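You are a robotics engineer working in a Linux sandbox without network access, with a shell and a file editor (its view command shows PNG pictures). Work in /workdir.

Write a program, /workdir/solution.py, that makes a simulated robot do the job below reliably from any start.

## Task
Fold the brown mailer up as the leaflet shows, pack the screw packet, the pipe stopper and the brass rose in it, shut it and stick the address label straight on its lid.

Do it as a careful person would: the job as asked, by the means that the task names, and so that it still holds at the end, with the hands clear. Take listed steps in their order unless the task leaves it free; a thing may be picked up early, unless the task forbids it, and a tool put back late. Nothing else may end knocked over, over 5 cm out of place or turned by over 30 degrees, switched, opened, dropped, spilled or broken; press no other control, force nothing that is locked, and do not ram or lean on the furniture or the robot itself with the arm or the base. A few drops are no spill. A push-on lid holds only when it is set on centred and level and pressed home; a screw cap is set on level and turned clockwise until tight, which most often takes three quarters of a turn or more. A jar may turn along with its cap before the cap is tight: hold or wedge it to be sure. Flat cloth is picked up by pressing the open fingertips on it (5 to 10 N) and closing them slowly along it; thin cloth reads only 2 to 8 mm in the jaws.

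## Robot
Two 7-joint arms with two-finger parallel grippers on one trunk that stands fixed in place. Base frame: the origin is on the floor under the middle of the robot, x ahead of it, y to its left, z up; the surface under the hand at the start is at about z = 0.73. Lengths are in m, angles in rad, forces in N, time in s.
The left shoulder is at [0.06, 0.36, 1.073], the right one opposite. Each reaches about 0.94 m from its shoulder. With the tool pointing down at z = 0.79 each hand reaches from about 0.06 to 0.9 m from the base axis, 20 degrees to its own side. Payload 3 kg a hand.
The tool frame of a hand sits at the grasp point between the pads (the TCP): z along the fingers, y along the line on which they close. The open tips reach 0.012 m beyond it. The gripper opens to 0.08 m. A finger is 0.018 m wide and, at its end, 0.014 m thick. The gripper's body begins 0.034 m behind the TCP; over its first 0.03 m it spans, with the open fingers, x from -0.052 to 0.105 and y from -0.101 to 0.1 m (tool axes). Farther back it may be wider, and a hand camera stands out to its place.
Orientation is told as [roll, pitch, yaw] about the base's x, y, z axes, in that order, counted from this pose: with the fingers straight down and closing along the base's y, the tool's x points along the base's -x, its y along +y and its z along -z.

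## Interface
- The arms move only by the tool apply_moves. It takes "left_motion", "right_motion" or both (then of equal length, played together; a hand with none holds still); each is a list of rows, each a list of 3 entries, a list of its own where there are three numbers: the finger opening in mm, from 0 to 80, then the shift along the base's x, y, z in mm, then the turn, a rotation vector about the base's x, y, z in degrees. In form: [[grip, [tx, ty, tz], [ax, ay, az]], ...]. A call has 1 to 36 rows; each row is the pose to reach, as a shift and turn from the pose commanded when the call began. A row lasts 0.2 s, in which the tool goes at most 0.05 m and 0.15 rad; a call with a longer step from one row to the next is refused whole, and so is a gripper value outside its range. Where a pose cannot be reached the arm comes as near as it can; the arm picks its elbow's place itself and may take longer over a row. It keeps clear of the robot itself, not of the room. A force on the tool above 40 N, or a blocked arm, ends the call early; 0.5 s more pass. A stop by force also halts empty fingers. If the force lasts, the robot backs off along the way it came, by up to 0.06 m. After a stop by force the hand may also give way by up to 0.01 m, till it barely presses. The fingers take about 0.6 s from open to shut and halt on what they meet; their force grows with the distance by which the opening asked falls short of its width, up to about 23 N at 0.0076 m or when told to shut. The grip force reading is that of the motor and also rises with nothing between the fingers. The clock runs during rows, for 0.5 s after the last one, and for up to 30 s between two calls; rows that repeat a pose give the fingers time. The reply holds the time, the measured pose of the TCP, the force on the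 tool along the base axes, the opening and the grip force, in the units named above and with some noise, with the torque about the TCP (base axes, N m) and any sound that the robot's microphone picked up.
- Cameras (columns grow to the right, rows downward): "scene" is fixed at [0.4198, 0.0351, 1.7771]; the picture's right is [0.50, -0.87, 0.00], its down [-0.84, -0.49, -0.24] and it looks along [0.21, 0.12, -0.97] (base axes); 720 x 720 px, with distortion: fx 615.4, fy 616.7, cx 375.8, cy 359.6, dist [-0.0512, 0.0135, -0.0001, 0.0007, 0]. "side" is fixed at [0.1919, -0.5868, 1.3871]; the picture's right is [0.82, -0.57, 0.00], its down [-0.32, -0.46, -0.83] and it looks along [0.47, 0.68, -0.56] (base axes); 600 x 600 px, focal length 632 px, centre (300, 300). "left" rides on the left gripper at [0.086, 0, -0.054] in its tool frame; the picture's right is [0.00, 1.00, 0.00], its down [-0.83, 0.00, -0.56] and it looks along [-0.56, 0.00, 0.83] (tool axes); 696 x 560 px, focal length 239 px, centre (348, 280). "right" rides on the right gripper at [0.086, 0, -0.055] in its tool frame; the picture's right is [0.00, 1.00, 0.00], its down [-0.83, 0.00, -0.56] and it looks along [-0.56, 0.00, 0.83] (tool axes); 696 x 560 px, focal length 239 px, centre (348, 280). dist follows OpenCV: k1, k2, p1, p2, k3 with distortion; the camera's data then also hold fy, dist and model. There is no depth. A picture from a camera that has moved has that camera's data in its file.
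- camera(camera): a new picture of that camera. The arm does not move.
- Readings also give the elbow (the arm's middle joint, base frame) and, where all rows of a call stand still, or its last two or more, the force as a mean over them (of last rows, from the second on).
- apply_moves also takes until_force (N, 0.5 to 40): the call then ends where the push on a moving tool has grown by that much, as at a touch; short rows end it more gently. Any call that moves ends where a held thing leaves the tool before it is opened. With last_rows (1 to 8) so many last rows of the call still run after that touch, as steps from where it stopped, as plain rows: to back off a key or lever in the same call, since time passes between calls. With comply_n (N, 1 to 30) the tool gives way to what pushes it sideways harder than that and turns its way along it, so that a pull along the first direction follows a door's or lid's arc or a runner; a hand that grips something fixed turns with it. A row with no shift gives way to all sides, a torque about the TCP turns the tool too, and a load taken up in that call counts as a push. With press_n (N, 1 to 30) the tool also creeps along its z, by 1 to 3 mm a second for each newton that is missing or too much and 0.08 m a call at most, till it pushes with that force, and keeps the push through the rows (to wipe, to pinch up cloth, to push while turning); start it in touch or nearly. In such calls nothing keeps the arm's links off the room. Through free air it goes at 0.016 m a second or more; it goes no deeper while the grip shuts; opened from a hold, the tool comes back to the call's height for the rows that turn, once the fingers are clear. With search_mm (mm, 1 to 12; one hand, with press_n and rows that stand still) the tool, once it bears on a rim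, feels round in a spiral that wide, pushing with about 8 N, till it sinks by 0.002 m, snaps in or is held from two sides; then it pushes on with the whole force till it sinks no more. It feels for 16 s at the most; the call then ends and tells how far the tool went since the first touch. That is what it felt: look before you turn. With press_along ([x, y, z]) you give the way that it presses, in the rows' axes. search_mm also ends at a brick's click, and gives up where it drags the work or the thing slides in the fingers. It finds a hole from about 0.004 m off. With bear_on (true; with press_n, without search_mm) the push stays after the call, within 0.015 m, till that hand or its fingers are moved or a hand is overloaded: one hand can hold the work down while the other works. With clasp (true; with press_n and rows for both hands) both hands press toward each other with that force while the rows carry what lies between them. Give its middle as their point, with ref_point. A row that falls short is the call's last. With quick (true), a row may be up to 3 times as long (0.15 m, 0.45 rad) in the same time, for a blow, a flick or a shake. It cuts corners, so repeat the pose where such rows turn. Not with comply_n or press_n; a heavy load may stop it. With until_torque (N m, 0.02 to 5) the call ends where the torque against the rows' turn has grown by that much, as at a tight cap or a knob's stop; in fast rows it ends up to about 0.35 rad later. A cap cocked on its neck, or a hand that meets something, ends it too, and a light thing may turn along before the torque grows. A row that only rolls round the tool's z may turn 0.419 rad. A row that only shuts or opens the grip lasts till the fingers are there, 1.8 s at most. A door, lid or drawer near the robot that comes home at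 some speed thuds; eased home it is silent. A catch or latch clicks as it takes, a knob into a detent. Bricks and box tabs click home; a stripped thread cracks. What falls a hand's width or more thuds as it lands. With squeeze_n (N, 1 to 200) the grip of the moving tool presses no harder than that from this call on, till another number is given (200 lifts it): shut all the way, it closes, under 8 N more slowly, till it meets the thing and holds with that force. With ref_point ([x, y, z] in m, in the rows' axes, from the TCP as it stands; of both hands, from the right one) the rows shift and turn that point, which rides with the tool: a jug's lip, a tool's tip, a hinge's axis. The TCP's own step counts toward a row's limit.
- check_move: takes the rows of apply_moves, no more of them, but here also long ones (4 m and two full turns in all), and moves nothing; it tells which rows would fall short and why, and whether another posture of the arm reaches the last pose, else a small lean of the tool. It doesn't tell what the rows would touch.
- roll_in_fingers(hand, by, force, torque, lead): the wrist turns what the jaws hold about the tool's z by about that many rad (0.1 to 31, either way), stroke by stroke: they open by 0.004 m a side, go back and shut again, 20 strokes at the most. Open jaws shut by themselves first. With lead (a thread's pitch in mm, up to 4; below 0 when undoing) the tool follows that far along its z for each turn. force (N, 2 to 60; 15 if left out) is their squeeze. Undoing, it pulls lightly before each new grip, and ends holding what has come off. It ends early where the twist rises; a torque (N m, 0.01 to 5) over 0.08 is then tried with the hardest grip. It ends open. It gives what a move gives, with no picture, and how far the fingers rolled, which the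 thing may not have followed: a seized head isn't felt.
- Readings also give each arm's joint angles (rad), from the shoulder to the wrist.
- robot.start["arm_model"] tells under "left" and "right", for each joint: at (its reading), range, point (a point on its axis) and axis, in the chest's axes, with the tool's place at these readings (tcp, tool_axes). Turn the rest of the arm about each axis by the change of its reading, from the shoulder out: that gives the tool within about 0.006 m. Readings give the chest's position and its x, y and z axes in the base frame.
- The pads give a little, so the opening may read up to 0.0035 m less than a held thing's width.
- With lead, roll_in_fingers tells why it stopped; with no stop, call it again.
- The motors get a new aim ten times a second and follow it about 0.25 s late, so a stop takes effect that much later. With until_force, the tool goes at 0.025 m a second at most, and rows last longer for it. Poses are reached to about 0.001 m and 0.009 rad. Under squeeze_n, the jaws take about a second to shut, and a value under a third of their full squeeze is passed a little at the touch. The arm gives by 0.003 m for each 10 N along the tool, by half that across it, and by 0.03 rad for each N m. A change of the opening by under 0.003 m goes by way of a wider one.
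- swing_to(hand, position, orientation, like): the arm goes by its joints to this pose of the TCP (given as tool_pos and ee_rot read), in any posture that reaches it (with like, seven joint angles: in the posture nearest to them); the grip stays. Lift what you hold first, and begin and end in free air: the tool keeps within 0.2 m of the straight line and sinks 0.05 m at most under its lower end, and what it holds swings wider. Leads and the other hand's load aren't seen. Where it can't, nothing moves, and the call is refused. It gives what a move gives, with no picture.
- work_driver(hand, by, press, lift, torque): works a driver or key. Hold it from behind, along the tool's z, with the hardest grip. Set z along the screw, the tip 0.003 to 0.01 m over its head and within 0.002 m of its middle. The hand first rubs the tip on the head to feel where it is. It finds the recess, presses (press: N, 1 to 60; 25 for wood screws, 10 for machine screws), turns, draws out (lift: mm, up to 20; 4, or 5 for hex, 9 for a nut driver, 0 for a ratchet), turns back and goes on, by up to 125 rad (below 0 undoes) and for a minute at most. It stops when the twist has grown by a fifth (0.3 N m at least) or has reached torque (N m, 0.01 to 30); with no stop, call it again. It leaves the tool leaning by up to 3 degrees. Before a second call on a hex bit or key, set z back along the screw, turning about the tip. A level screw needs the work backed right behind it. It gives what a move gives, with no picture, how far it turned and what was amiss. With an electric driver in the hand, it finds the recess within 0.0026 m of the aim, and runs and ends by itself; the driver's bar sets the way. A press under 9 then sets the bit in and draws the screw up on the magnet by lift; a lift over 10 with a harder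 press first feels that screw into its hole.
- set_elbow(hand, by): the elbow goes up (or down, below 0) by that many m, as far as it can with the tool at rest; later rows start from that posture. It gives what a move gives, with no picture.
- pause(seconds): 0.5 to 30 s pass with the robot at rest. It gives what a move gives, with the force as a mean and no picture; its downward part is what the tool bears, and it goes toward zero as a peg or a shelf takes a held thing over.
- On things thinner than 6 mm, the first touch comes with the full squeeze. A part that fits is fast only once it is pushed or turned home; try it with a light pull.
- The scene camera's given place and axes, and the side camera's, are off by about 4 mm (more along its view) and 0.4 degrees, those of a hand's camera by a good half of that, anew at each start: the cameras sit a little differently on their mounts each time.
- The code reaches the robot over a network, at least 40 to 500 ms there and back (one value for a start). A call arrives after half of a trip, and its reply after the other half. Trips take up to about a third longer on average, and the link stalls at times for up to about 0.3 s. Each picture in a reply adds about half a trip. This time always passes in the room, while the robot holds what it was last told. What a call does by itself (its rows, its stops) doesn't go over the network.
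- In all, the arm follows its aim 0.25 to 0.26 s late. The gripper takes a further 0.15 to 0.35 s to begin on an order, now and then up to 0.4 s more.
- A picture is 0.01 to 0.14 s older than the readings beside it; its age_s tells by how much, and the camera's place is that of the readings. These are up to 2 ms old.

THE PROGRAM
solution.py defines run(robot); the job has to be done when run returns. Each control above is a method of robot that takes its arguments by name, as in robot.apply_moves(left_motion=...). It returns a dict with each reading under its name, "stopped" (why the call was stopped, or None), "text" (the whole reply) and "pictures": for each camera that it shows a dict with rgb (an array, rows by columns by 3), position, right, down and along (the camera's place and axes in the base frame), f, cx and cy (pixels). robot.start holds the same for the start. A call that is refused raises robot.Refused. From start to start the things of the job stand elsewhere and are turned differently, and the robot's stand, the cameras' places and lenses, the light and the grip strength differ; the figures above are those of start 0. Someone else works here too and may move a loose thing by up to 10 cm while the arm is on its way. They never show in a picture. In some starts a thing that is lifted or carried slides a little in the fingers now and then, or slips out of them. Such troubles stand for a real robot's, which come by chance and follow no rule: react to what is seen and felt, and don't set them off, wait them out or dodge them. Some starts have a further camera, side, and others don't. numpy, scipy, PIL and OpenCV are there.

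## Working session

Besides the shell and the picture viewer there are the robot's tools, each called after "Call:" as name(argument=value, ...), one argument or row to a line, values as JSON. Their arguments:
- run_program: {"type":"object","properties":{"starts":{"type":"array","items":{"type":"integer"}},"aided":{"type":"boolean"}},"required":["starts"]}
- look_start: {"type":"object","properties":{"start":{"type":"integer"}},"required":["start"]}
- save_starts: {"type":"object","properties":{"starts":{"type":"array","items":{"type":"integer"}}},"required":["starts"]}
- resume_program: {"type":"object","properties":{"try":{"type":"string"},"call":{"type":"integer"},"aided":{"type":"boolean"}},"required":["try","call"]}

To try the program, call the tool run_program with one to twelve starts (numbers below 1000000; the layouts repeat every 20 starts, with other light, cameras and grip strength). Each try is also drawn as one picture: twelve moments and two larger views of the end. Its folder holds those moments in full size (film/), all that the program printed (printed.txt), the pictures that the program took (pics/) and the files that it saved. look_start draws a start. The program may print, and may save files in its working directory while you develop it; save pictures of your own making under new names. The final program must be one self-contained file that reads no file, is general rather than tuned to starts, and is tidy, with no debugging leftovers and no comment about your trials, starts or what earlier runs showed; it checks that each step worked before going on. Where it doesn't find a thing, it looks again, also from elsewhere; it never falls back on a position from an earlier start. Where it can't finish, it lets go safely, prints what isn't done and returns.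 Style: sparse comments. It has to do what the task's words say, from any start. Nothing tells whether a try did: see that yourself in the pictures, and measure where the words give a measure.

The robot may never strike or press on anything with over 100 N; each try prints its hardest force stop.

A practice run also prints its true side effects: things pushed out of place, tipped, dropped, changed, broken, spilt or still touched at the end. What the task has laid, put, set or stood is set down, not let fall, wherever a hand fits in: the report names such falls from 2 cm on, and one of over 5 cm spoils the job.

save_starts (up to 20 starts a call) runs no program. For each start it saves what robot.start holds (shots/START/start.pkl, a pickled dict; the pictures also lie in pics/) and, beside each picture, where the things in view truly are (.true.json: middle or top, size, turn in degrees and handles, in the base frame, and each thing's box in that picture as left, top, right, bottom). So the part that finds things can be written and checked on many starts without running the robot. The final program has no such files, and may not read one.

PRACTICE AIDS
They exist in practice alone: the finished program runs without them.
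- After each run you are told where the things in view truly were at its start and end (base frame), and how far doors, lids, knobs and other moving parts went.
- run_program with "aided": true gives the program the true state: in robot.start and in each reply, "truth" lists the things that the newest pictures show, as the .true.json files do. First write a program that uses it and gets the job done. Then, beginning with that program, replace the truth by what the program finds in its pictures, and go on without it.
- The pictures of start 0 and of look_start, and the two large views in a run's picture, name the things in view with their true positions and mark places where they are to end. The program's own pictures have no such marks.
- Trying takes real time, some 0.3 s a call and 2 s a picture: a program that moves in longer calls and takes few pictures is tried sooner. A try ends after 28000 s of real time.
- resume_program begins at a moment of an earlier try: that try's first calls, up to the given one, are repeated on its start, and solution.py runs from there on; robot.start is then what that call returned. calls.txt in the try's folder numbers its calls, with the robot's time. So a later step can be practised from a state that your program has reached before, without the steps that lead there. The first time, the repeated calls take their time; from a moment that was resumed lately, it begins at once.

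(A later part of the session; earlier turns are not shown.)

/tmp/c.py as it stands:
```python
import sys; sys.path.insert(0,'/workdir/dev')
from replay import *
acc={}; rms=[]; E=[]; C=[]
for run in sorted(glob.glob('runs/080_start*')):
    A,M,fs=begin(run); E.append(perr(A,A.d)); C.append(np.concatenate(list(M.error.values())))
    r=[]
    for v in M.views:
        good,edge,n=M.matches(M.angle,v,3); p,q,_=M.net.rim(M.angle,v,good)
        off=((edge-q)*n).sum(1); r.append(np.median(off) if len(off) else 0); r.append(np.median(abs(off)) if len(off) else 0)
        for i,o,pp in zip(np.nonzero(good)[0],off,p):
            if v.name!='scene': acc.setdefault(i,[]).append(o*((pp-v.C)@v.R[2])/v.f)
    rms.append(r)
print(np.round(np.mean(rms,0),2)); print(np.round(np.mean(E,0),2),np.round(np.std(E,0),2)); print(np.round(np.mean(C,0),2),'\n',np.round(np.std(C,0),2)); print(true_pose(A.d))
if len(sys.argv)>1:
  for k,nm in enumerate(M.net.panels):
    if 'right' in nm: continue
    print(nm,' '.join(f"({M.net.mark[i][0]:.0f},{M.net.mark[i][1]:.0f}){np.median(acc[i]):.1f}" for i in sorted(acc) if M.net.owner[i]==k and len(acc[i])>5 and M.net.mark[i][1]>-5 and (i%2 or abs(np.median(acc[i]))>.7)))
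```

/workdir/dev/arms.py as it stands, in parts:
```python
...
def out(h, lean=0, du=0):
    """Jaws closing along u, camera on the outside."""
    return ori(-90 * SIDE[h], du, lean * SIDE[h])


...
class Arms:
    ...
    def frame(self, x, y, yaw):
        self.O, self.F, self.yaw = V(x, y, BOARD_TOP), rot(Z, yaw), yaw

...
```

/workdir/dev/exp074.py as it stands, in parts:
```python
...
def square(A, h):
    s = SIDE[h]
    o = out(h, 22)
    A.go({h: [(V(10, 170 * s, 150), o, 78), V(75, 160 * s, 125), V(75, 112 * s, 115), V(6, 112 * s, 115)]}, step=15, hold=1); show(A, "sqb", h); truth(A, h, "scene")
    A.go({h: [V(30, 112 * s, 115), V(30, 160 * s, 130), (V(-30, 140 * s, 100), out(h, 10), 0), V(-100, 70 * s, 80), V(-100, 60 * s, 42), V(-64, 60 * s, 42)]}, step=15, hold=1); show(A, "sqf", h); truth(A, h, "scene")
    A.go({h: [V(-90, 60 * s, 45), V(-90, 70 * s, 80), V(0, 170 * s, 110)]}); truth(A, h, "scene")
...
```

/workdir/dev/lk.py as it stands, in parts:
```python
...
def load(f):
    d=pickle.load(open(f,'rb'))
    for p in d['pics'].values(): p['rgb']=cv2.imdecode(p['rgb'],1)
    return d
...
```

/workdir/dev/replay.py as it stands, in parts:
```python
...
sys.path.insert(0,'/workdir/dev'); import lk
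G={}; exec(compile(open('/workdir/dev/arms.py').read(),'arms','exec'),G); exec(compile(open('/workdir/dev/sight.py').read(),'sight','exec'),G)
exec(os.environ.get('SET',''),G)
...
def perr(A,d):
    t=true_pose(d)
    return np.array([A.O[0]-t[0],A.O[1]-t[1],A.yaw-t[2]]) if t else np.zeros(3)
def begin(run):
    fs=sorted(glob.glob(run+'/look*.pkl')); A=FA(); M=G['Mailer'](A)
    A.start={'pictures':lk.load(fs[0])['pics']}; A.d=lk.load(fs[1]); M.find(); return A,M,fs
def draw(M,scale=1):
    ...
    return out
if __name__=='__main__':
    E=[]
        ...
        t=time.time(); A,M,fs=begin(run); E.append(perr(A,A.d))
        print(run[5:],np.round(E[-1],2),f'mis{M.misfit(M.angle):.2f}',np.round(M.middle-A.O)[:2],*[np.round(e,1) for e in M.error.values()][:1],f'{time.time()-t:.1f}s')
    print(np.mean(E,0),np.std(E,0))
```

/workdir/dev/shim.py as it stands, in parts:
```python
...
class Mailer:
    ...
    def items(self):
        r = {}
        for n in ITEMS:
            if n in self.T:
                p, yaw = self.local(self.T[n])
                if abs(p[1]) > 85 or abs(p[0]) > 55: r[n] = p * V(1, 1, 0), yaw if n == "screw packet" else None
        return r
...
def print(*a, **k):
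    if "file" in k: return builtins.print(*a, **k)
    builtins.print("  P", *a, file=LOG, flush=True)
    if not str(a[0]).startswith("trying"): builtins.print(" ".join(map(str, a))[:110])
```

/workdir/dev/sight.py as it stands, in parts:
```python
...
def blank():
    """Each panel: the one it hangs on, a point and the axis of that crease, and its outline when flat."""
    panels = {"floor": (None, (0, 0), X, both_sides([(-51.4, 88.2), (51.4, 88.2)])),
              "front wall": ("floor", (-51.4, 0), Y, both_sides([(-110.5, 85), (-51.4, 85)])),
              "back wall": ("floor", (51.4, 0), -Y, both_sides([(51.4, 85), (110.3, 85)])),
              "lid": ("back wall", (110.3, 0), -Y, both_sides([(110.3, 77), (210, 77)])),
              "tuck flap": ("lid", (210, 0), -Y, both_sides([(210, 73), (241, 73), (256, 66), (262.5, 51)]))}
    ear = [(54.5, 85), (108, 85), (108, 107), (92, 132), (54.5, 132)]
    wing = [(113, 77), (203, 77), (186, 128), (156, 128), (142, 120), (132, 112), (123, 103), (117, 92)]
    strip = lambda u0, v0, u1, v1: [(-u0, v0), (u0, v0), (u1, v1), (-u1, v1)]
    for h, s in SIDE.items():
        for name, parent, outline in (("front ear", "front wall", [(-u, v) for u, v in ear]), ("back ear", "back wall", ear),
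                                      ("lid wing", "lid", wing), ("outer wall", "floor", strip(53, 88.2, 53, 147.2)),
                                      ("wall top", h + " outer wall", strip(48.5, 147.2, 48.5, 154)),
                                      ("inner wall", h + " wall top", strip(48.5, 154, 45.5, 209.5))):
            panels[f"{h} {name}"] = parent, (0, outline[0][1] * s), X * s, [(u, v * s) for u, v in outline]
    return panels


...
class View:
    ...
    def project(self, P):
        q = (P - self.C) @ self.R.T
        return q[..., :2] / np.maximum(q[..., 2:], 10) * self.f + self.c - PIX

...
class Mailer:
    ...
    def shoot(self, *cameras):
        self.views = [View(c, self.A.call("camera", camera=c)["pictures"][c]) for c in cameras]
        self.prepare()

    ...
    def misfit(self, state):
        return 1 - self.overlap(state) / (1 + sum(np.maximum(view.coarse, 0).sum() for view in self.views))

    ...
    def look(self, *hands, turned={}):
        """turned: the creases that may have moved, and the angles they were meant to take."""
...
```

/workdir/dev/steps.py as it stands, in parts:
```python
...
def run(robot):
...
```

```bash
cd /workdir && python3 - <<'E'
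s=open('dev/sight.py').read()
s=s.replace("strip(48.5, 154, 45.5, 209.5)","strip(49, 154, 46.5, 212.3)").replace("strip(48.5, 147.2, 48.5, 154)","strip(49, 147.2, 49, 154)")
s=s.replace("[(210, 73), (241, 73), (256, 66), (262.5, 51)]","[(210, 73), (243, 73), (253, 70), (260, 63), (263, 53)]")
s=s.replace("(203, 77), (186, 128), (156, 128), (142, 120), (132, 112), (123, 103), (117, 92)","(204, 77), (186.5, 127.5), (157, 127.5), (143, 119.5), (133, 111.5), (124, 102.5), (117, 92)")
s=s.replace("ear = [(54.5, 85), (108, 85), (108, 107), (92, 132), (54.5, 132)]","ear = [(54.5, 85), (108, 85), (107.5, 107), (93, 132.5), (54.5, 132.5)]")
open('dev/sight.py','w').write(s)
E
python3 /tmp/c.py 1; python3 - <<'E'
import sys,json; sys.path.insert(0,'/workdir/dev'); import lk
d=lk.load('/workdir/runs/081_start57/look09.pkl')
for n in ('brown mailer','brass rose','pipe stopper','screw packet','address label','label feeder','brown mailer left front ear'): print(d['truth'].get(n))
E
```

```text
[-0.04  0.15 -0.03  0.16 -0.    0.13 -0.09  0.2  -0.06  0.18 -0.01  0.14]
[ 0.05  0.37 -0.08] [0.63 0.53 0.11]
[-0.72 -2.21  2.17  0.13  0.06 -0.03  0.28 -1.38  1.    0.13 -0.02 -0.08
 -0.79 -0.57  2.58 -0.02  0.06 -0.04] 
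 [1.67 0.99 2.74 0.12 0.15 0.12 1.51 1.37 2.14 0.1  0.16 0.13 2.49 2.05
 6.45 0.24 0.24 0.2 ]
(488.0, 60.0, 0.0)
floor 
front wall (-110,12)0.1 (-110,22)0.1 (-110,32)0.1 (-110,42)-0.0 (-110,52)0.2 (-110,62)0.1 (-110,72)0.1 (-110,82)-0.2
back wall 
lid (203,77)2.3 (208,77)0.8 (210,75)0.9
tuck flap (212,73)1.3 (217,73)-0.3 (226,73)-0.3 (236,73)-0.4 (246,72)-0.4 (255,68)-0.2 (261,60)-0.1 (263,50)-0.2 (263,40)-0.1 (263,30)-0.0 (263,20)-0.0 (263,10)-0.0 (263,0)0.1
left front ear (-108,88)1.1 (-108,99)0.0 (-106,109)-0.1 (-101,118)0.2 (-97,126)-0.0 (-91,132)-0.1 (-81,132)0.0 (-71,132)0.0 (-62,132)0.1 (-57,132)-1.4
left back ear (108,93)0.3 (108,104)-0.1 (104,113)0.2 (99,122)0.1 (94,130)-0.1 (86,132)0.1 (76,132)0.0 (67,132)0.1 (57,132)-1.4
left lid wing (203,79)0.7 (202,84)0.2 (198,93)0.1 (195,102)0.1 (192,111)-0.1 (189,121)-0.2 (184,128)-0.3 (174,128)-0.3 (164,128)-0.2 (155,126)0.2 (145,121)-0.2 (138,116)-0.2 (132,110)-0.1 (126,104)-0.2 (120,97)-0.0 (116,90)-0.1
left outer wall (53,140)0.3 (50,147)0.7 (-50,147)1.0 (-53,140)0.2
left wall top (49,151)0.7 (-49,151)0.6
left inner wall (49,161)-0.0 (48,171)-0.1 (48,181)-0.1 (47,190)-0.2 (47,200)-0.4 (47,210)-0.6 (44,212)-0.7 (39,212)-0.6 (29,212)-0.7 (20,212)-0.6 (10,212)0.2 (5,212)1.6 (0,212)1.7 (-5,212)1.8 (-10,212)0.3 (-20,212)-0.6 (-29,212)-0.6 (-39,212)-0.6 (-44,212)-0.8 (-47,210)-0.7 (-47,200)-0.4 (-47,190)-0.3 (-48,181)-0.2 (-48,171)-0.2 (-49,161)-0.1
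{'name': 'brown mailer', 'centre': [0.503, -0.17, 0.743], 'size': [0.176, 0.103, 0.003], 'yaw': -93.0, 'tilt': 0, 'foot_top_z': [0.742, 0.745]}
{'name': 'brass rose', 'centre': [0.419, 0.105, 0.75], 'size': [0.046, 0.046, 0.017], 'yaw': 163.0, 'tilt': 0, 'foot_top_z': [0.742, 0.759]}
{'name': 'pipe stopper', 'centre': [0.688, 0.087, 0.75], 'size': [0.042, 0.042, 0.017], 'yaw': 113.0, 'tilt': 0, 'foot_top_z': [0.742, 0.759]}
{'name': 'screw packet', 'centre': [0.428, 0.178, 0.75], 'size': [0.052, 0.034, 0.017], 'yaw': -120.0, 'tilt': 0, 'foot_top_z': [0.742, 0.759]}
{'name': 'address label', 'centre': [0.55, -0.434, 0.817], 'size': [0.08, 0.044, 0.0], 'yaw': -101.0, 'tilt': 0, 'foot_top_z': [0.817, 0.818]}
{'name': 'label feeder', 'centre': [0.606, -0.439, 0.779], 'size': [0.12, 0.118, 0.075], 'yaw': -91.0, 'tilt': 0, 'foot_top_z': [0.742, 0.817]}
None
```

```bash
cd /workdir && sed -i 's/strip(49, 154, 46.5, 212.3)/strip(49, 154, 46.3, 211.5)/' dev/sight.py && cat > dev/track.py <<'E'
import sys; sys.path.insert(0,'/workdir/dev')
from replay import *
def expect(d):
    t=d['turned']; r={}
    for n in t:
        r[n]={'front wall':35 if len(t)==1 else 86,'tuck flap':55 if len(t)==1 else 88 if 'lid' in t else 35,'lid':91}.get(n,(72 if len(t)==1 else 180) if 'inner' in n else 88)
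    return r
ab=lambda n:''.join(w[0] for w in n.split())
def track(run,upto=99,verbose=True):
    A,M,fs=begin(run); out=[]; E=[]
    for i,f in enumerate(fs[2:upto+1],2):
        d=A.d=lk.load(f); cams=[c for c in d['pics'] if c!='scene']
        if d['tag']=='shoot' or (d['step'].startswith('pack') and len(cams)==1 and not os.environ.get('ALL')): continue
        t=time.time(); M.look(*cams,turned=expect(d)); e=perr(A,d); E.append(e); s=''
        for n,k in d['sure'].items():
            if k!='?' and n in M.angle and abs(M.angle[n]-d['after'][n])>float(os.environ.get('TOL',5)): s+=f" {ab(n)}{M.angle[n]:.0f}{k}{d['after'][n]:.0f}"
            if k=='?' and os.environ.get('Q'): s+=f" {ab(n)}{M.angle[n]:.0f}?"
        mis=M.misfit(M.angle)
        if abs(e[:2]).max()>1.9 or abs(e[2])>1.1: s+=' e'+str(np.round(e,1).tolist())
        if s or mis>.06: out.append(f"{i}{d['step'][:6]} m{mis:.2f}{s}")
    if verbose: print(run[5:],np.round(np.sqrt(np.mean(np.square(E),0)),1),f'{time.time()-t:.1f}s',' | '.join(out).replace(', ',','),flush=True)
    return A,M
if __name__=='__main__':
    from multiprocessing import Pool
    cv2.setNumThreads(1)
    def one(r): track(r)
    with Pool(2) as p: p.map(one,sys.argv[1:],1)
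E
export OMP_NUM_THREADS=1 OPENBLAS_NUM_THREADS=1; time python3 dev/track.py runs/081_start*
```

```text
081_start42 [1.1 1.1 0.3] 2.7s 4raise_ m0.00 e[-0.1,2.5,-0.5] | 11lock_s m0.02 lbe82=89 | 12lock_s m0.00 lbe82=89 | 13lock_s m0.00 bw71=91 lbe82=89 e[-0.8,3.3,0.1] | 14lock_s m0.03 lbe80=89 rbe83=89 riw92=179 | 22pack s m0.01 lbe80=89 rbe83=89 riw92=179 | 23fold_w m0.01 lbe81=89 rbe82=89 riw94=179 | 24fold_w m0.01 lfe79=89 lbe82=89 | 25shut m0.00 lbe82=89 rbe83=89 l85~92 riw100=179 | 28stick_ m0.01 lbe82=89 rfe83=89 rbe83=89 l85~92 riw102=179
081_start41 [0.8 0.5 0.4] 3.3s 6raise_ m0.02 lfe-0=-10 lbe-4=-9 rbe-2=-9 | 13lock_s m0.00 lfe84=89 | 14lock_s m0.00 fw93=86 lfe84=89 | 15lock_s m0.01 lbe84=89 rbe81=89 | 16push_b m0.01 lfe84=89 rfe80=89 | 23pack s m0.01 rbe81=89 | 24fold_w m0.01 rbe80=89 | 25fold_w m0.01 rbe79=89 liw174=179 | 26shut m0.01 lbe84=90 rbe80=90 l85~91 | 27stick_ m0.01 rbe80=90 l85~91 riw174=179 | 28stick_ m0.01 rbe80=90 l85~93 liw172=179 | 29stick_ m0.01 rbe81=90 l85~91 riw174=179
081_start48 [0.8 0.8 0.3] 2.7s 6raise_ m0.02 l1~6 | 10lock_s m0.00 bw91~84 | 11lock_s m0.02 liw174=179 | 12lock_s m0.00 liw174=179 | 13lock_s m0.00 liw174=179 | 14lock_s m0.03 rbe81=89 liw174=179 | 21pack s m0.01 rbe80=89 liw173=179 | 22fold_w m0.01 rbe80=89 liw173=179 | 23fold_w m0.01 rbe79=89 liw172=179 | 24shut m0.01 lbe84=90 rbe80=90 liw172=179 | 27stick_ m0.01 lbe84=90 rbe79=90 l86~92 liw171=179
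081_start43 [1.  0.7 0.3] 2.9s 9lock_s m0.01 fw80~87 | 10lock_s m0.01 fw80~87 | 11lock_s m0.01 lbe82=89 | 12lock_s m0.00 lfe83=89 lbe82=89 e[-1.9,-0.0,-0.0] | 13lock_s m0.00 lfe83=89 lbe82=89 | 14lock_s m0.02 lbe82=89 rbe83=89 | 21pack s m0.01 lbe81=89 rbe83=89 | 24pack s m0.01 lbe81=89 rbe83=89 | 25fold_w m0.01 lbe80=89 rbe83=89 | 26fold_w m0.01 lbe80=89 rbe82=89 | 27shut m0.00 lbe81=90 rbe82=90 l85~92 | 29stick_ m0.00 lbe81=90 rbe82=90 | 31stick_ m0.01 lbe81=90 rbe82=90 | 33stick_ m0.01 lbe81=90 rbe82=90
081_start51 [0.9 0.7 0.3] 5.1s 6raise_ m0.04 lfe-1=-11 rfe0=-11 | 12lock_s m0.01 bw89~81 l1~7 | 13lock_s m0.03 lbe82=89 | 14lock_s m0.00 lbe82=89 | 15lock_s m0.03 lbe82=89 riw12=0 row-6~1 | 16lock_s m0.00 lbe82=89 riw5~0 | 17lock_s m0.03 lbe82=89 | 18lock_s m0.00 lbe82=89 | 19lock_s m0.03 lfe81=89 lbe82=89
081_start53 [0.6 0.4 0.2] 2.7s 12lock_s m0.02 lbe81=90 | 13lock_s m0.00 lfe81=89 lbe81=90 | 14lock_s m0.00 lfe81=89 lbe81=90 | 15lock_s m0.03 lbe80=89 riw174=179 | 22pack s m0.01 lbe80=89 riw173=179 | 25pack s m0.01 lbe80=89 riw173=179 | 26fold_w m0.01 riw173=179 | 27fold_w m0.01 lbe79=89 riw173=179 | 28shut m0.01 lfe79=90 lbe80=90 riw173=179 | 31stick_ m0.01 lfe81=89 lbe80=89 l86~94 riw173=179
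081_start55 [0.5 0.5 0.3] 4.0s 10lock_s m0.02 bw77~85 | 11lock_s m0.01 lfe83=89 lbe82=89 | 12lock_s m0.01 lfe83=89 fw79~85 | 13lock_s m0.01 lfe81=89 lbe81=89 | 14lock_s m0.00 lfe81=89 lbe81=89 | 15lock_s m0.00 lfe81=89 lbe81=89 | 16lock_s m0.01 lbe81=89 rbe82=89 | 17push_b m0.01 lfe80=89 rfe82=89 | 24pack s m0.01 lbe81=89 rbe82=89 | 25fold_w m0.01 lbe81=89 rbe82=89 | 26fold_w m0.01 lbe81=89 rbe81=89 | 27shut m0.01 lbe81=89 rbe82=90
081_start54 [0.7 0.7 0.3] 2.5s 5draw_n m0.00 fw0~26 | 7raise_ m0.00 fw0~27 | 8raise_ m0.01 lfe0=-10 rfe0=-10 | 9push_b m0.04 lfe-2=-10 rfe-2=-10 fw128~88 | 10fold_e m0.08 lfe96=89 fw128~74 | 12lock_s m0.00 lfe94=89 | 13lock_s m0.00 lfe94=89 | 14lock_s m0.01 lbe83=89 | 15lock_s m0.00 lbe83=89 | 16lock_s m0.00 lbe83=89 | 17lock_s m0.01 lbe81=89 | 24pack s m0.01 lbe81=89 | 25fold_w m0.01 lbe81=90 | 26fold_w m0.01 lbe80=90 llw86=92 | 27shut m0.01 lbe80=90 llw86=92 l86~92 liw189=179 | 30stick_ m0.01 lbe80=90 l86~92 liw191=179 riw174=179
081_start57 [0.7 1.  0.3] 3.8s 6raise_ m0.02 rfe-4=-10 | 9fold_e m0.02 rfe94=89 | 10lock_s m0.02 rfe94=89 fw80~88 | 11lock_s m0.03 rfe94=88 fw80~86 | 14lock_s m0.00 bw76~84 | 15lock_s m0.02 rbe82=89 | 22pack s m0.01 rbe82=89 | 23fold_w m0.01 rbe80=89 | 25shut m0.00 rbe81=90 l85~92 | 28stick_ m0.01 rbe80=90
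081_start59 [0.9 0.4 0.3] 3.4s 6raise_ m0.00 fw6~33 | 7raise_ m0.01 rfe1=-10 | 13lock_s m0.01 lbe82=89 l1~6 | 14lock_s m0.00 lbe82=89 | 15lock_s m0.00 lbe82=89 | 16lock_s m0.01 lbe81=89 rbe84=89 | 23pack s m0.01 lbe81=89 rbe84=89 | 24fold_w m0.01 lbe80=89 rbe84=89 | 25fold_w m0.01 lbe80=89 rbe84=89 | 26shut m0.01 lbe79=89 | 27shut m0.01 lbe80=89 l6~-0 riw174=179 | 28shut m0.00 lbe81=89 riw173=179 | 31stick_ m0.01 lbe81=89 rbe84=89 l85~92 riw173=179
real	5m10.089s
user	9m55.339s
sys	0m1.657s
```

```bash
cd /workdir && export OMP_NUM_THREADS=1 && cat > dev/show.py <<'E'
import sys; sys.path.insert(0,'/workdir/dev')
from track import *
rows=[]
for a in sys.argv[1:]:
    run,i=a.split(':'); A,M,fs=begin('runs/'+run); i=int(i); d=A.d=lk.load(fs[i])
    M.angle.update({n:v for n,v in d['before'].items() if n in M.angle}); A.frame(*d['was']); M.locked=d['locked']
    if 'shut' in d['step'] or 'fold_w' in d['step']: M.angle['tuck flap']=35
    M.look(*[c for c in d['pics'] if c!='scene'],turned=expect(d)); print({ab(n):round(v) for n,v in M.angle.items()},np.round(perr(A,d),1))
    r=[]
    for v,im in zip(M.views,draw(M,3)):
        x,y=np.int32(v.project(A.O+[0,0,40])*3); im=np.pad(im,((400,400),(400,400),(0,0))); r.append(im[y+100:y+700,x+100:x+700])
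    rows.append(np.hstack(r+[r[0]*0]*(3-len(r))))
cv2.imwrite('dev/a.png',np.vstack(rows))
E
python3 dev/show.py 081_start57:25 081_start54:8
```

```text
{'x': 518, 'y': 0, 'fw': 83, 'bw': 91, 'l': 89, 'tf': 105, 'lfe': 86, 'lbe': 87, 'llw': 91, 'low': 87, 'liw': 179, 'rfe': 86, 'rbe': 89, 'rlw': 90, 'row': 89, 'riw': 179} [-0.4  0.5 -0.1]
{'x': 511, 'y': -1, 'fw': 84, 'bw': 85, 'l': 1, 'tf': 18, 'lfe': 0, 'lbe': -7, 'llw': 1, 'low': 0, 'liw': 0, 'rfe': 0, 'rbe': -7, 'rlw': 1, 'row': 0, 'riw': 0} [-0.7 -0.2  0.2]
```

View /workdir/dev/a.png

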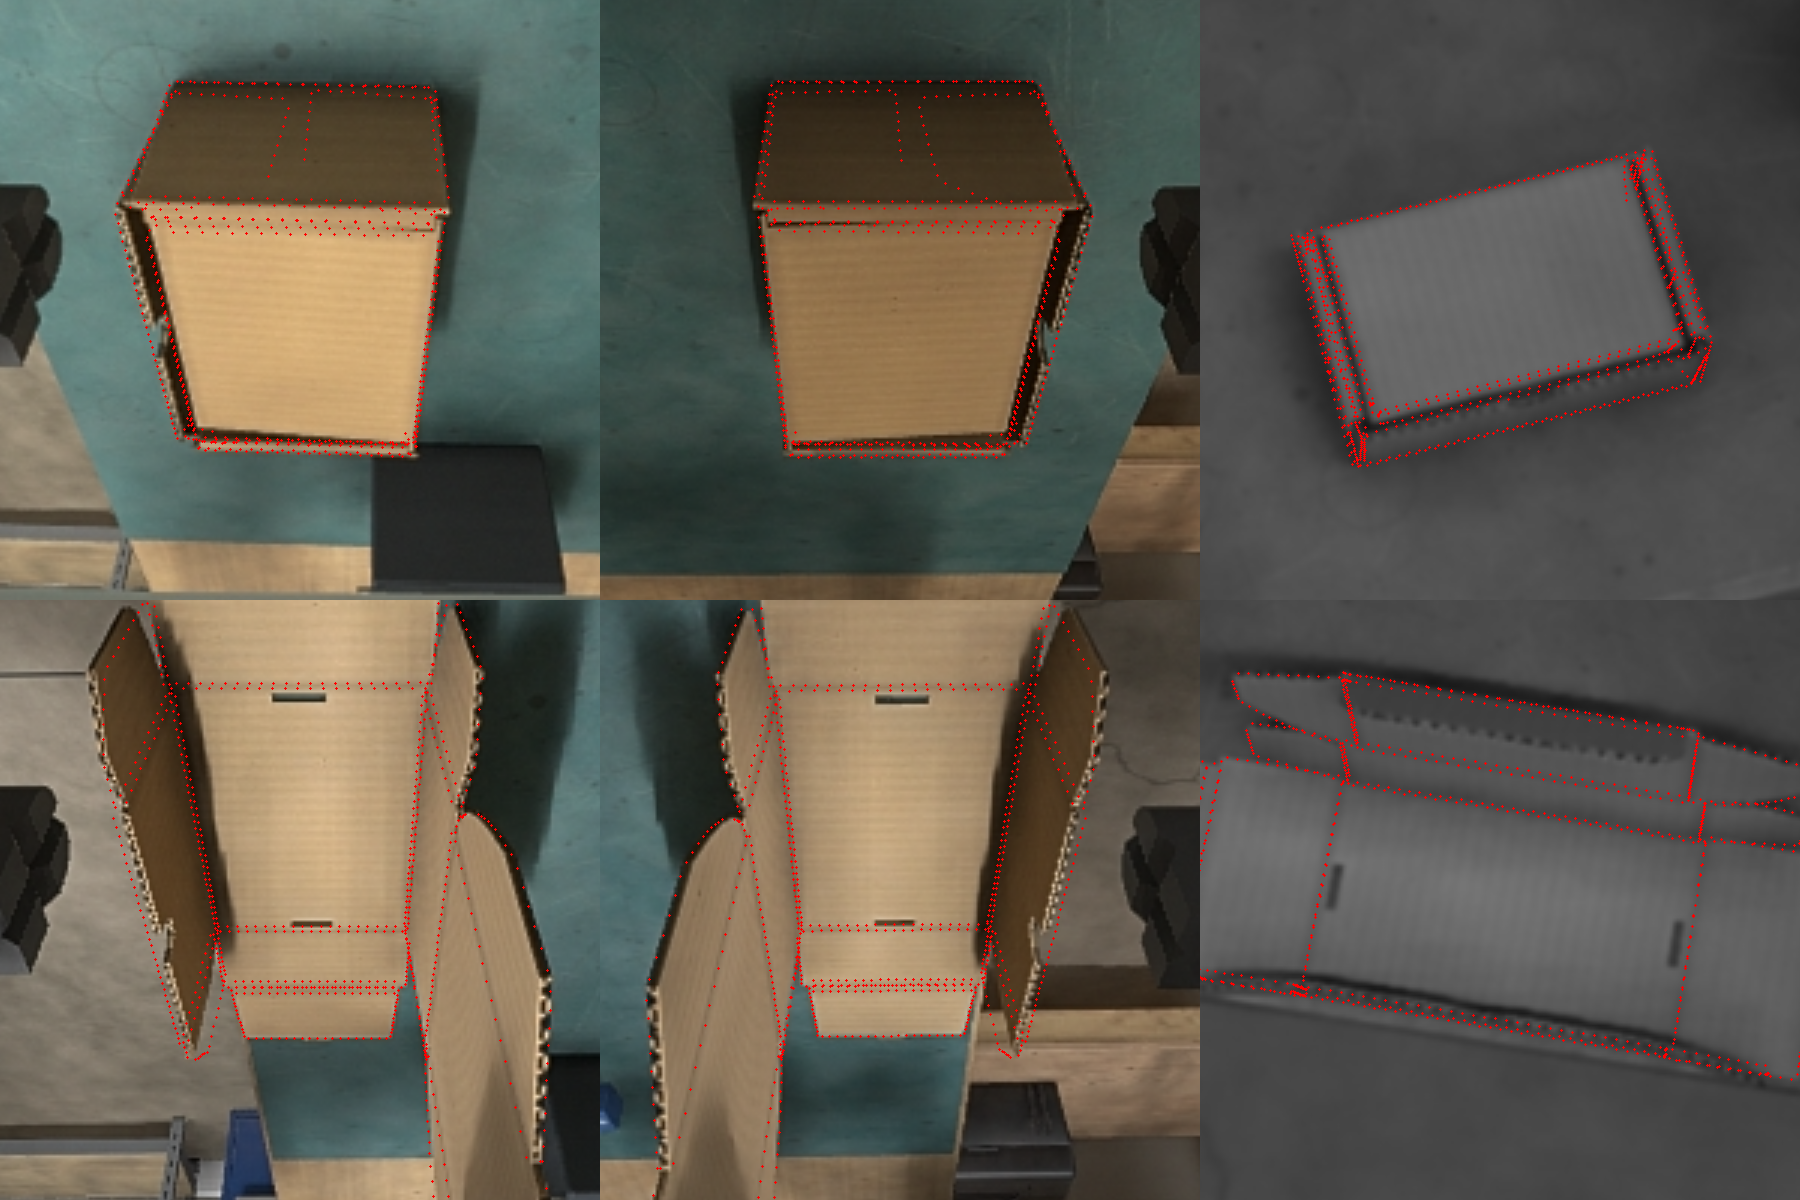

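```bash
cd /workdir && export OMP_NUM_THREADS=1 && cat > /tmp/c.py <<'E'
import sys; sys.path.insert(0,'/workdir/dev')
from replay import *
rows=[]
for run in ('081_start57','081_start51','081_start48'):
    A,M,fs=begin('runs/'+run); r=[]; r2=[]; done=set()
    for f in fs[1:]:
        d=A.d=lk.load(f)
        if 'left' not in d['pics']: continue
        for n,w in (('brass rose',23),('pipe stopper',21),('screw packet',0)):
            key=(n,d['tag'])
            if key in done or n not in d['truth'] or (d['tag']=='shoot' and n not in d['step']): continue
            M.shoot('left'); v=M.views[0]; c=np.array(d['truth'][n]['centre'])*1000; q=v.project(c)
            if not (30<q[0]<666 and 30<q[1]<400): continue
            done.add(key); s=v.f*45/((c-v.C)@v.R[2]); k=130/s
            W=np.array([[k,0,130-k*q[0]],[0,k,130-k*q[1]]]); im=cv2.warpAffine(d['pics']['left']['rgb'][:,:,::-1].copy(),W,(260,260))
            t=np.radians(np.arange(0,360,15))
            for z,rr in ((0,w),(8,w),(17,w*.5)):
                for a in v.project(np.c_[c[0]+rr*np.cos(t),c[1]+rr*np.sin(t),t*0+742+z]): cv2.circle(im,tuple(np.int32(W@[*a,1]).tolist()),1,(0,0,255) if z!=8 else (255,0,255),-1)
            cl=np.dstack([v.blue>.3,v.board,(v.blue<-3.2*v.red-.1)&(v.blue<-.3)])*np.uint8(200); cl[v.card]=(0,80,130)
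            r.append(im); r2.append(cv2.warpAffine(cl,W,(260,260)))
    pad=lambda r:np.hstack(r+[r[0]*0]*(6-len(r))); rows+=[pad(r),pad(r2)]
cv2.imwrite('dev/a.png',np.vstack(rows))
E
python3 /tmp/c.py
```

```text
(no output)
```

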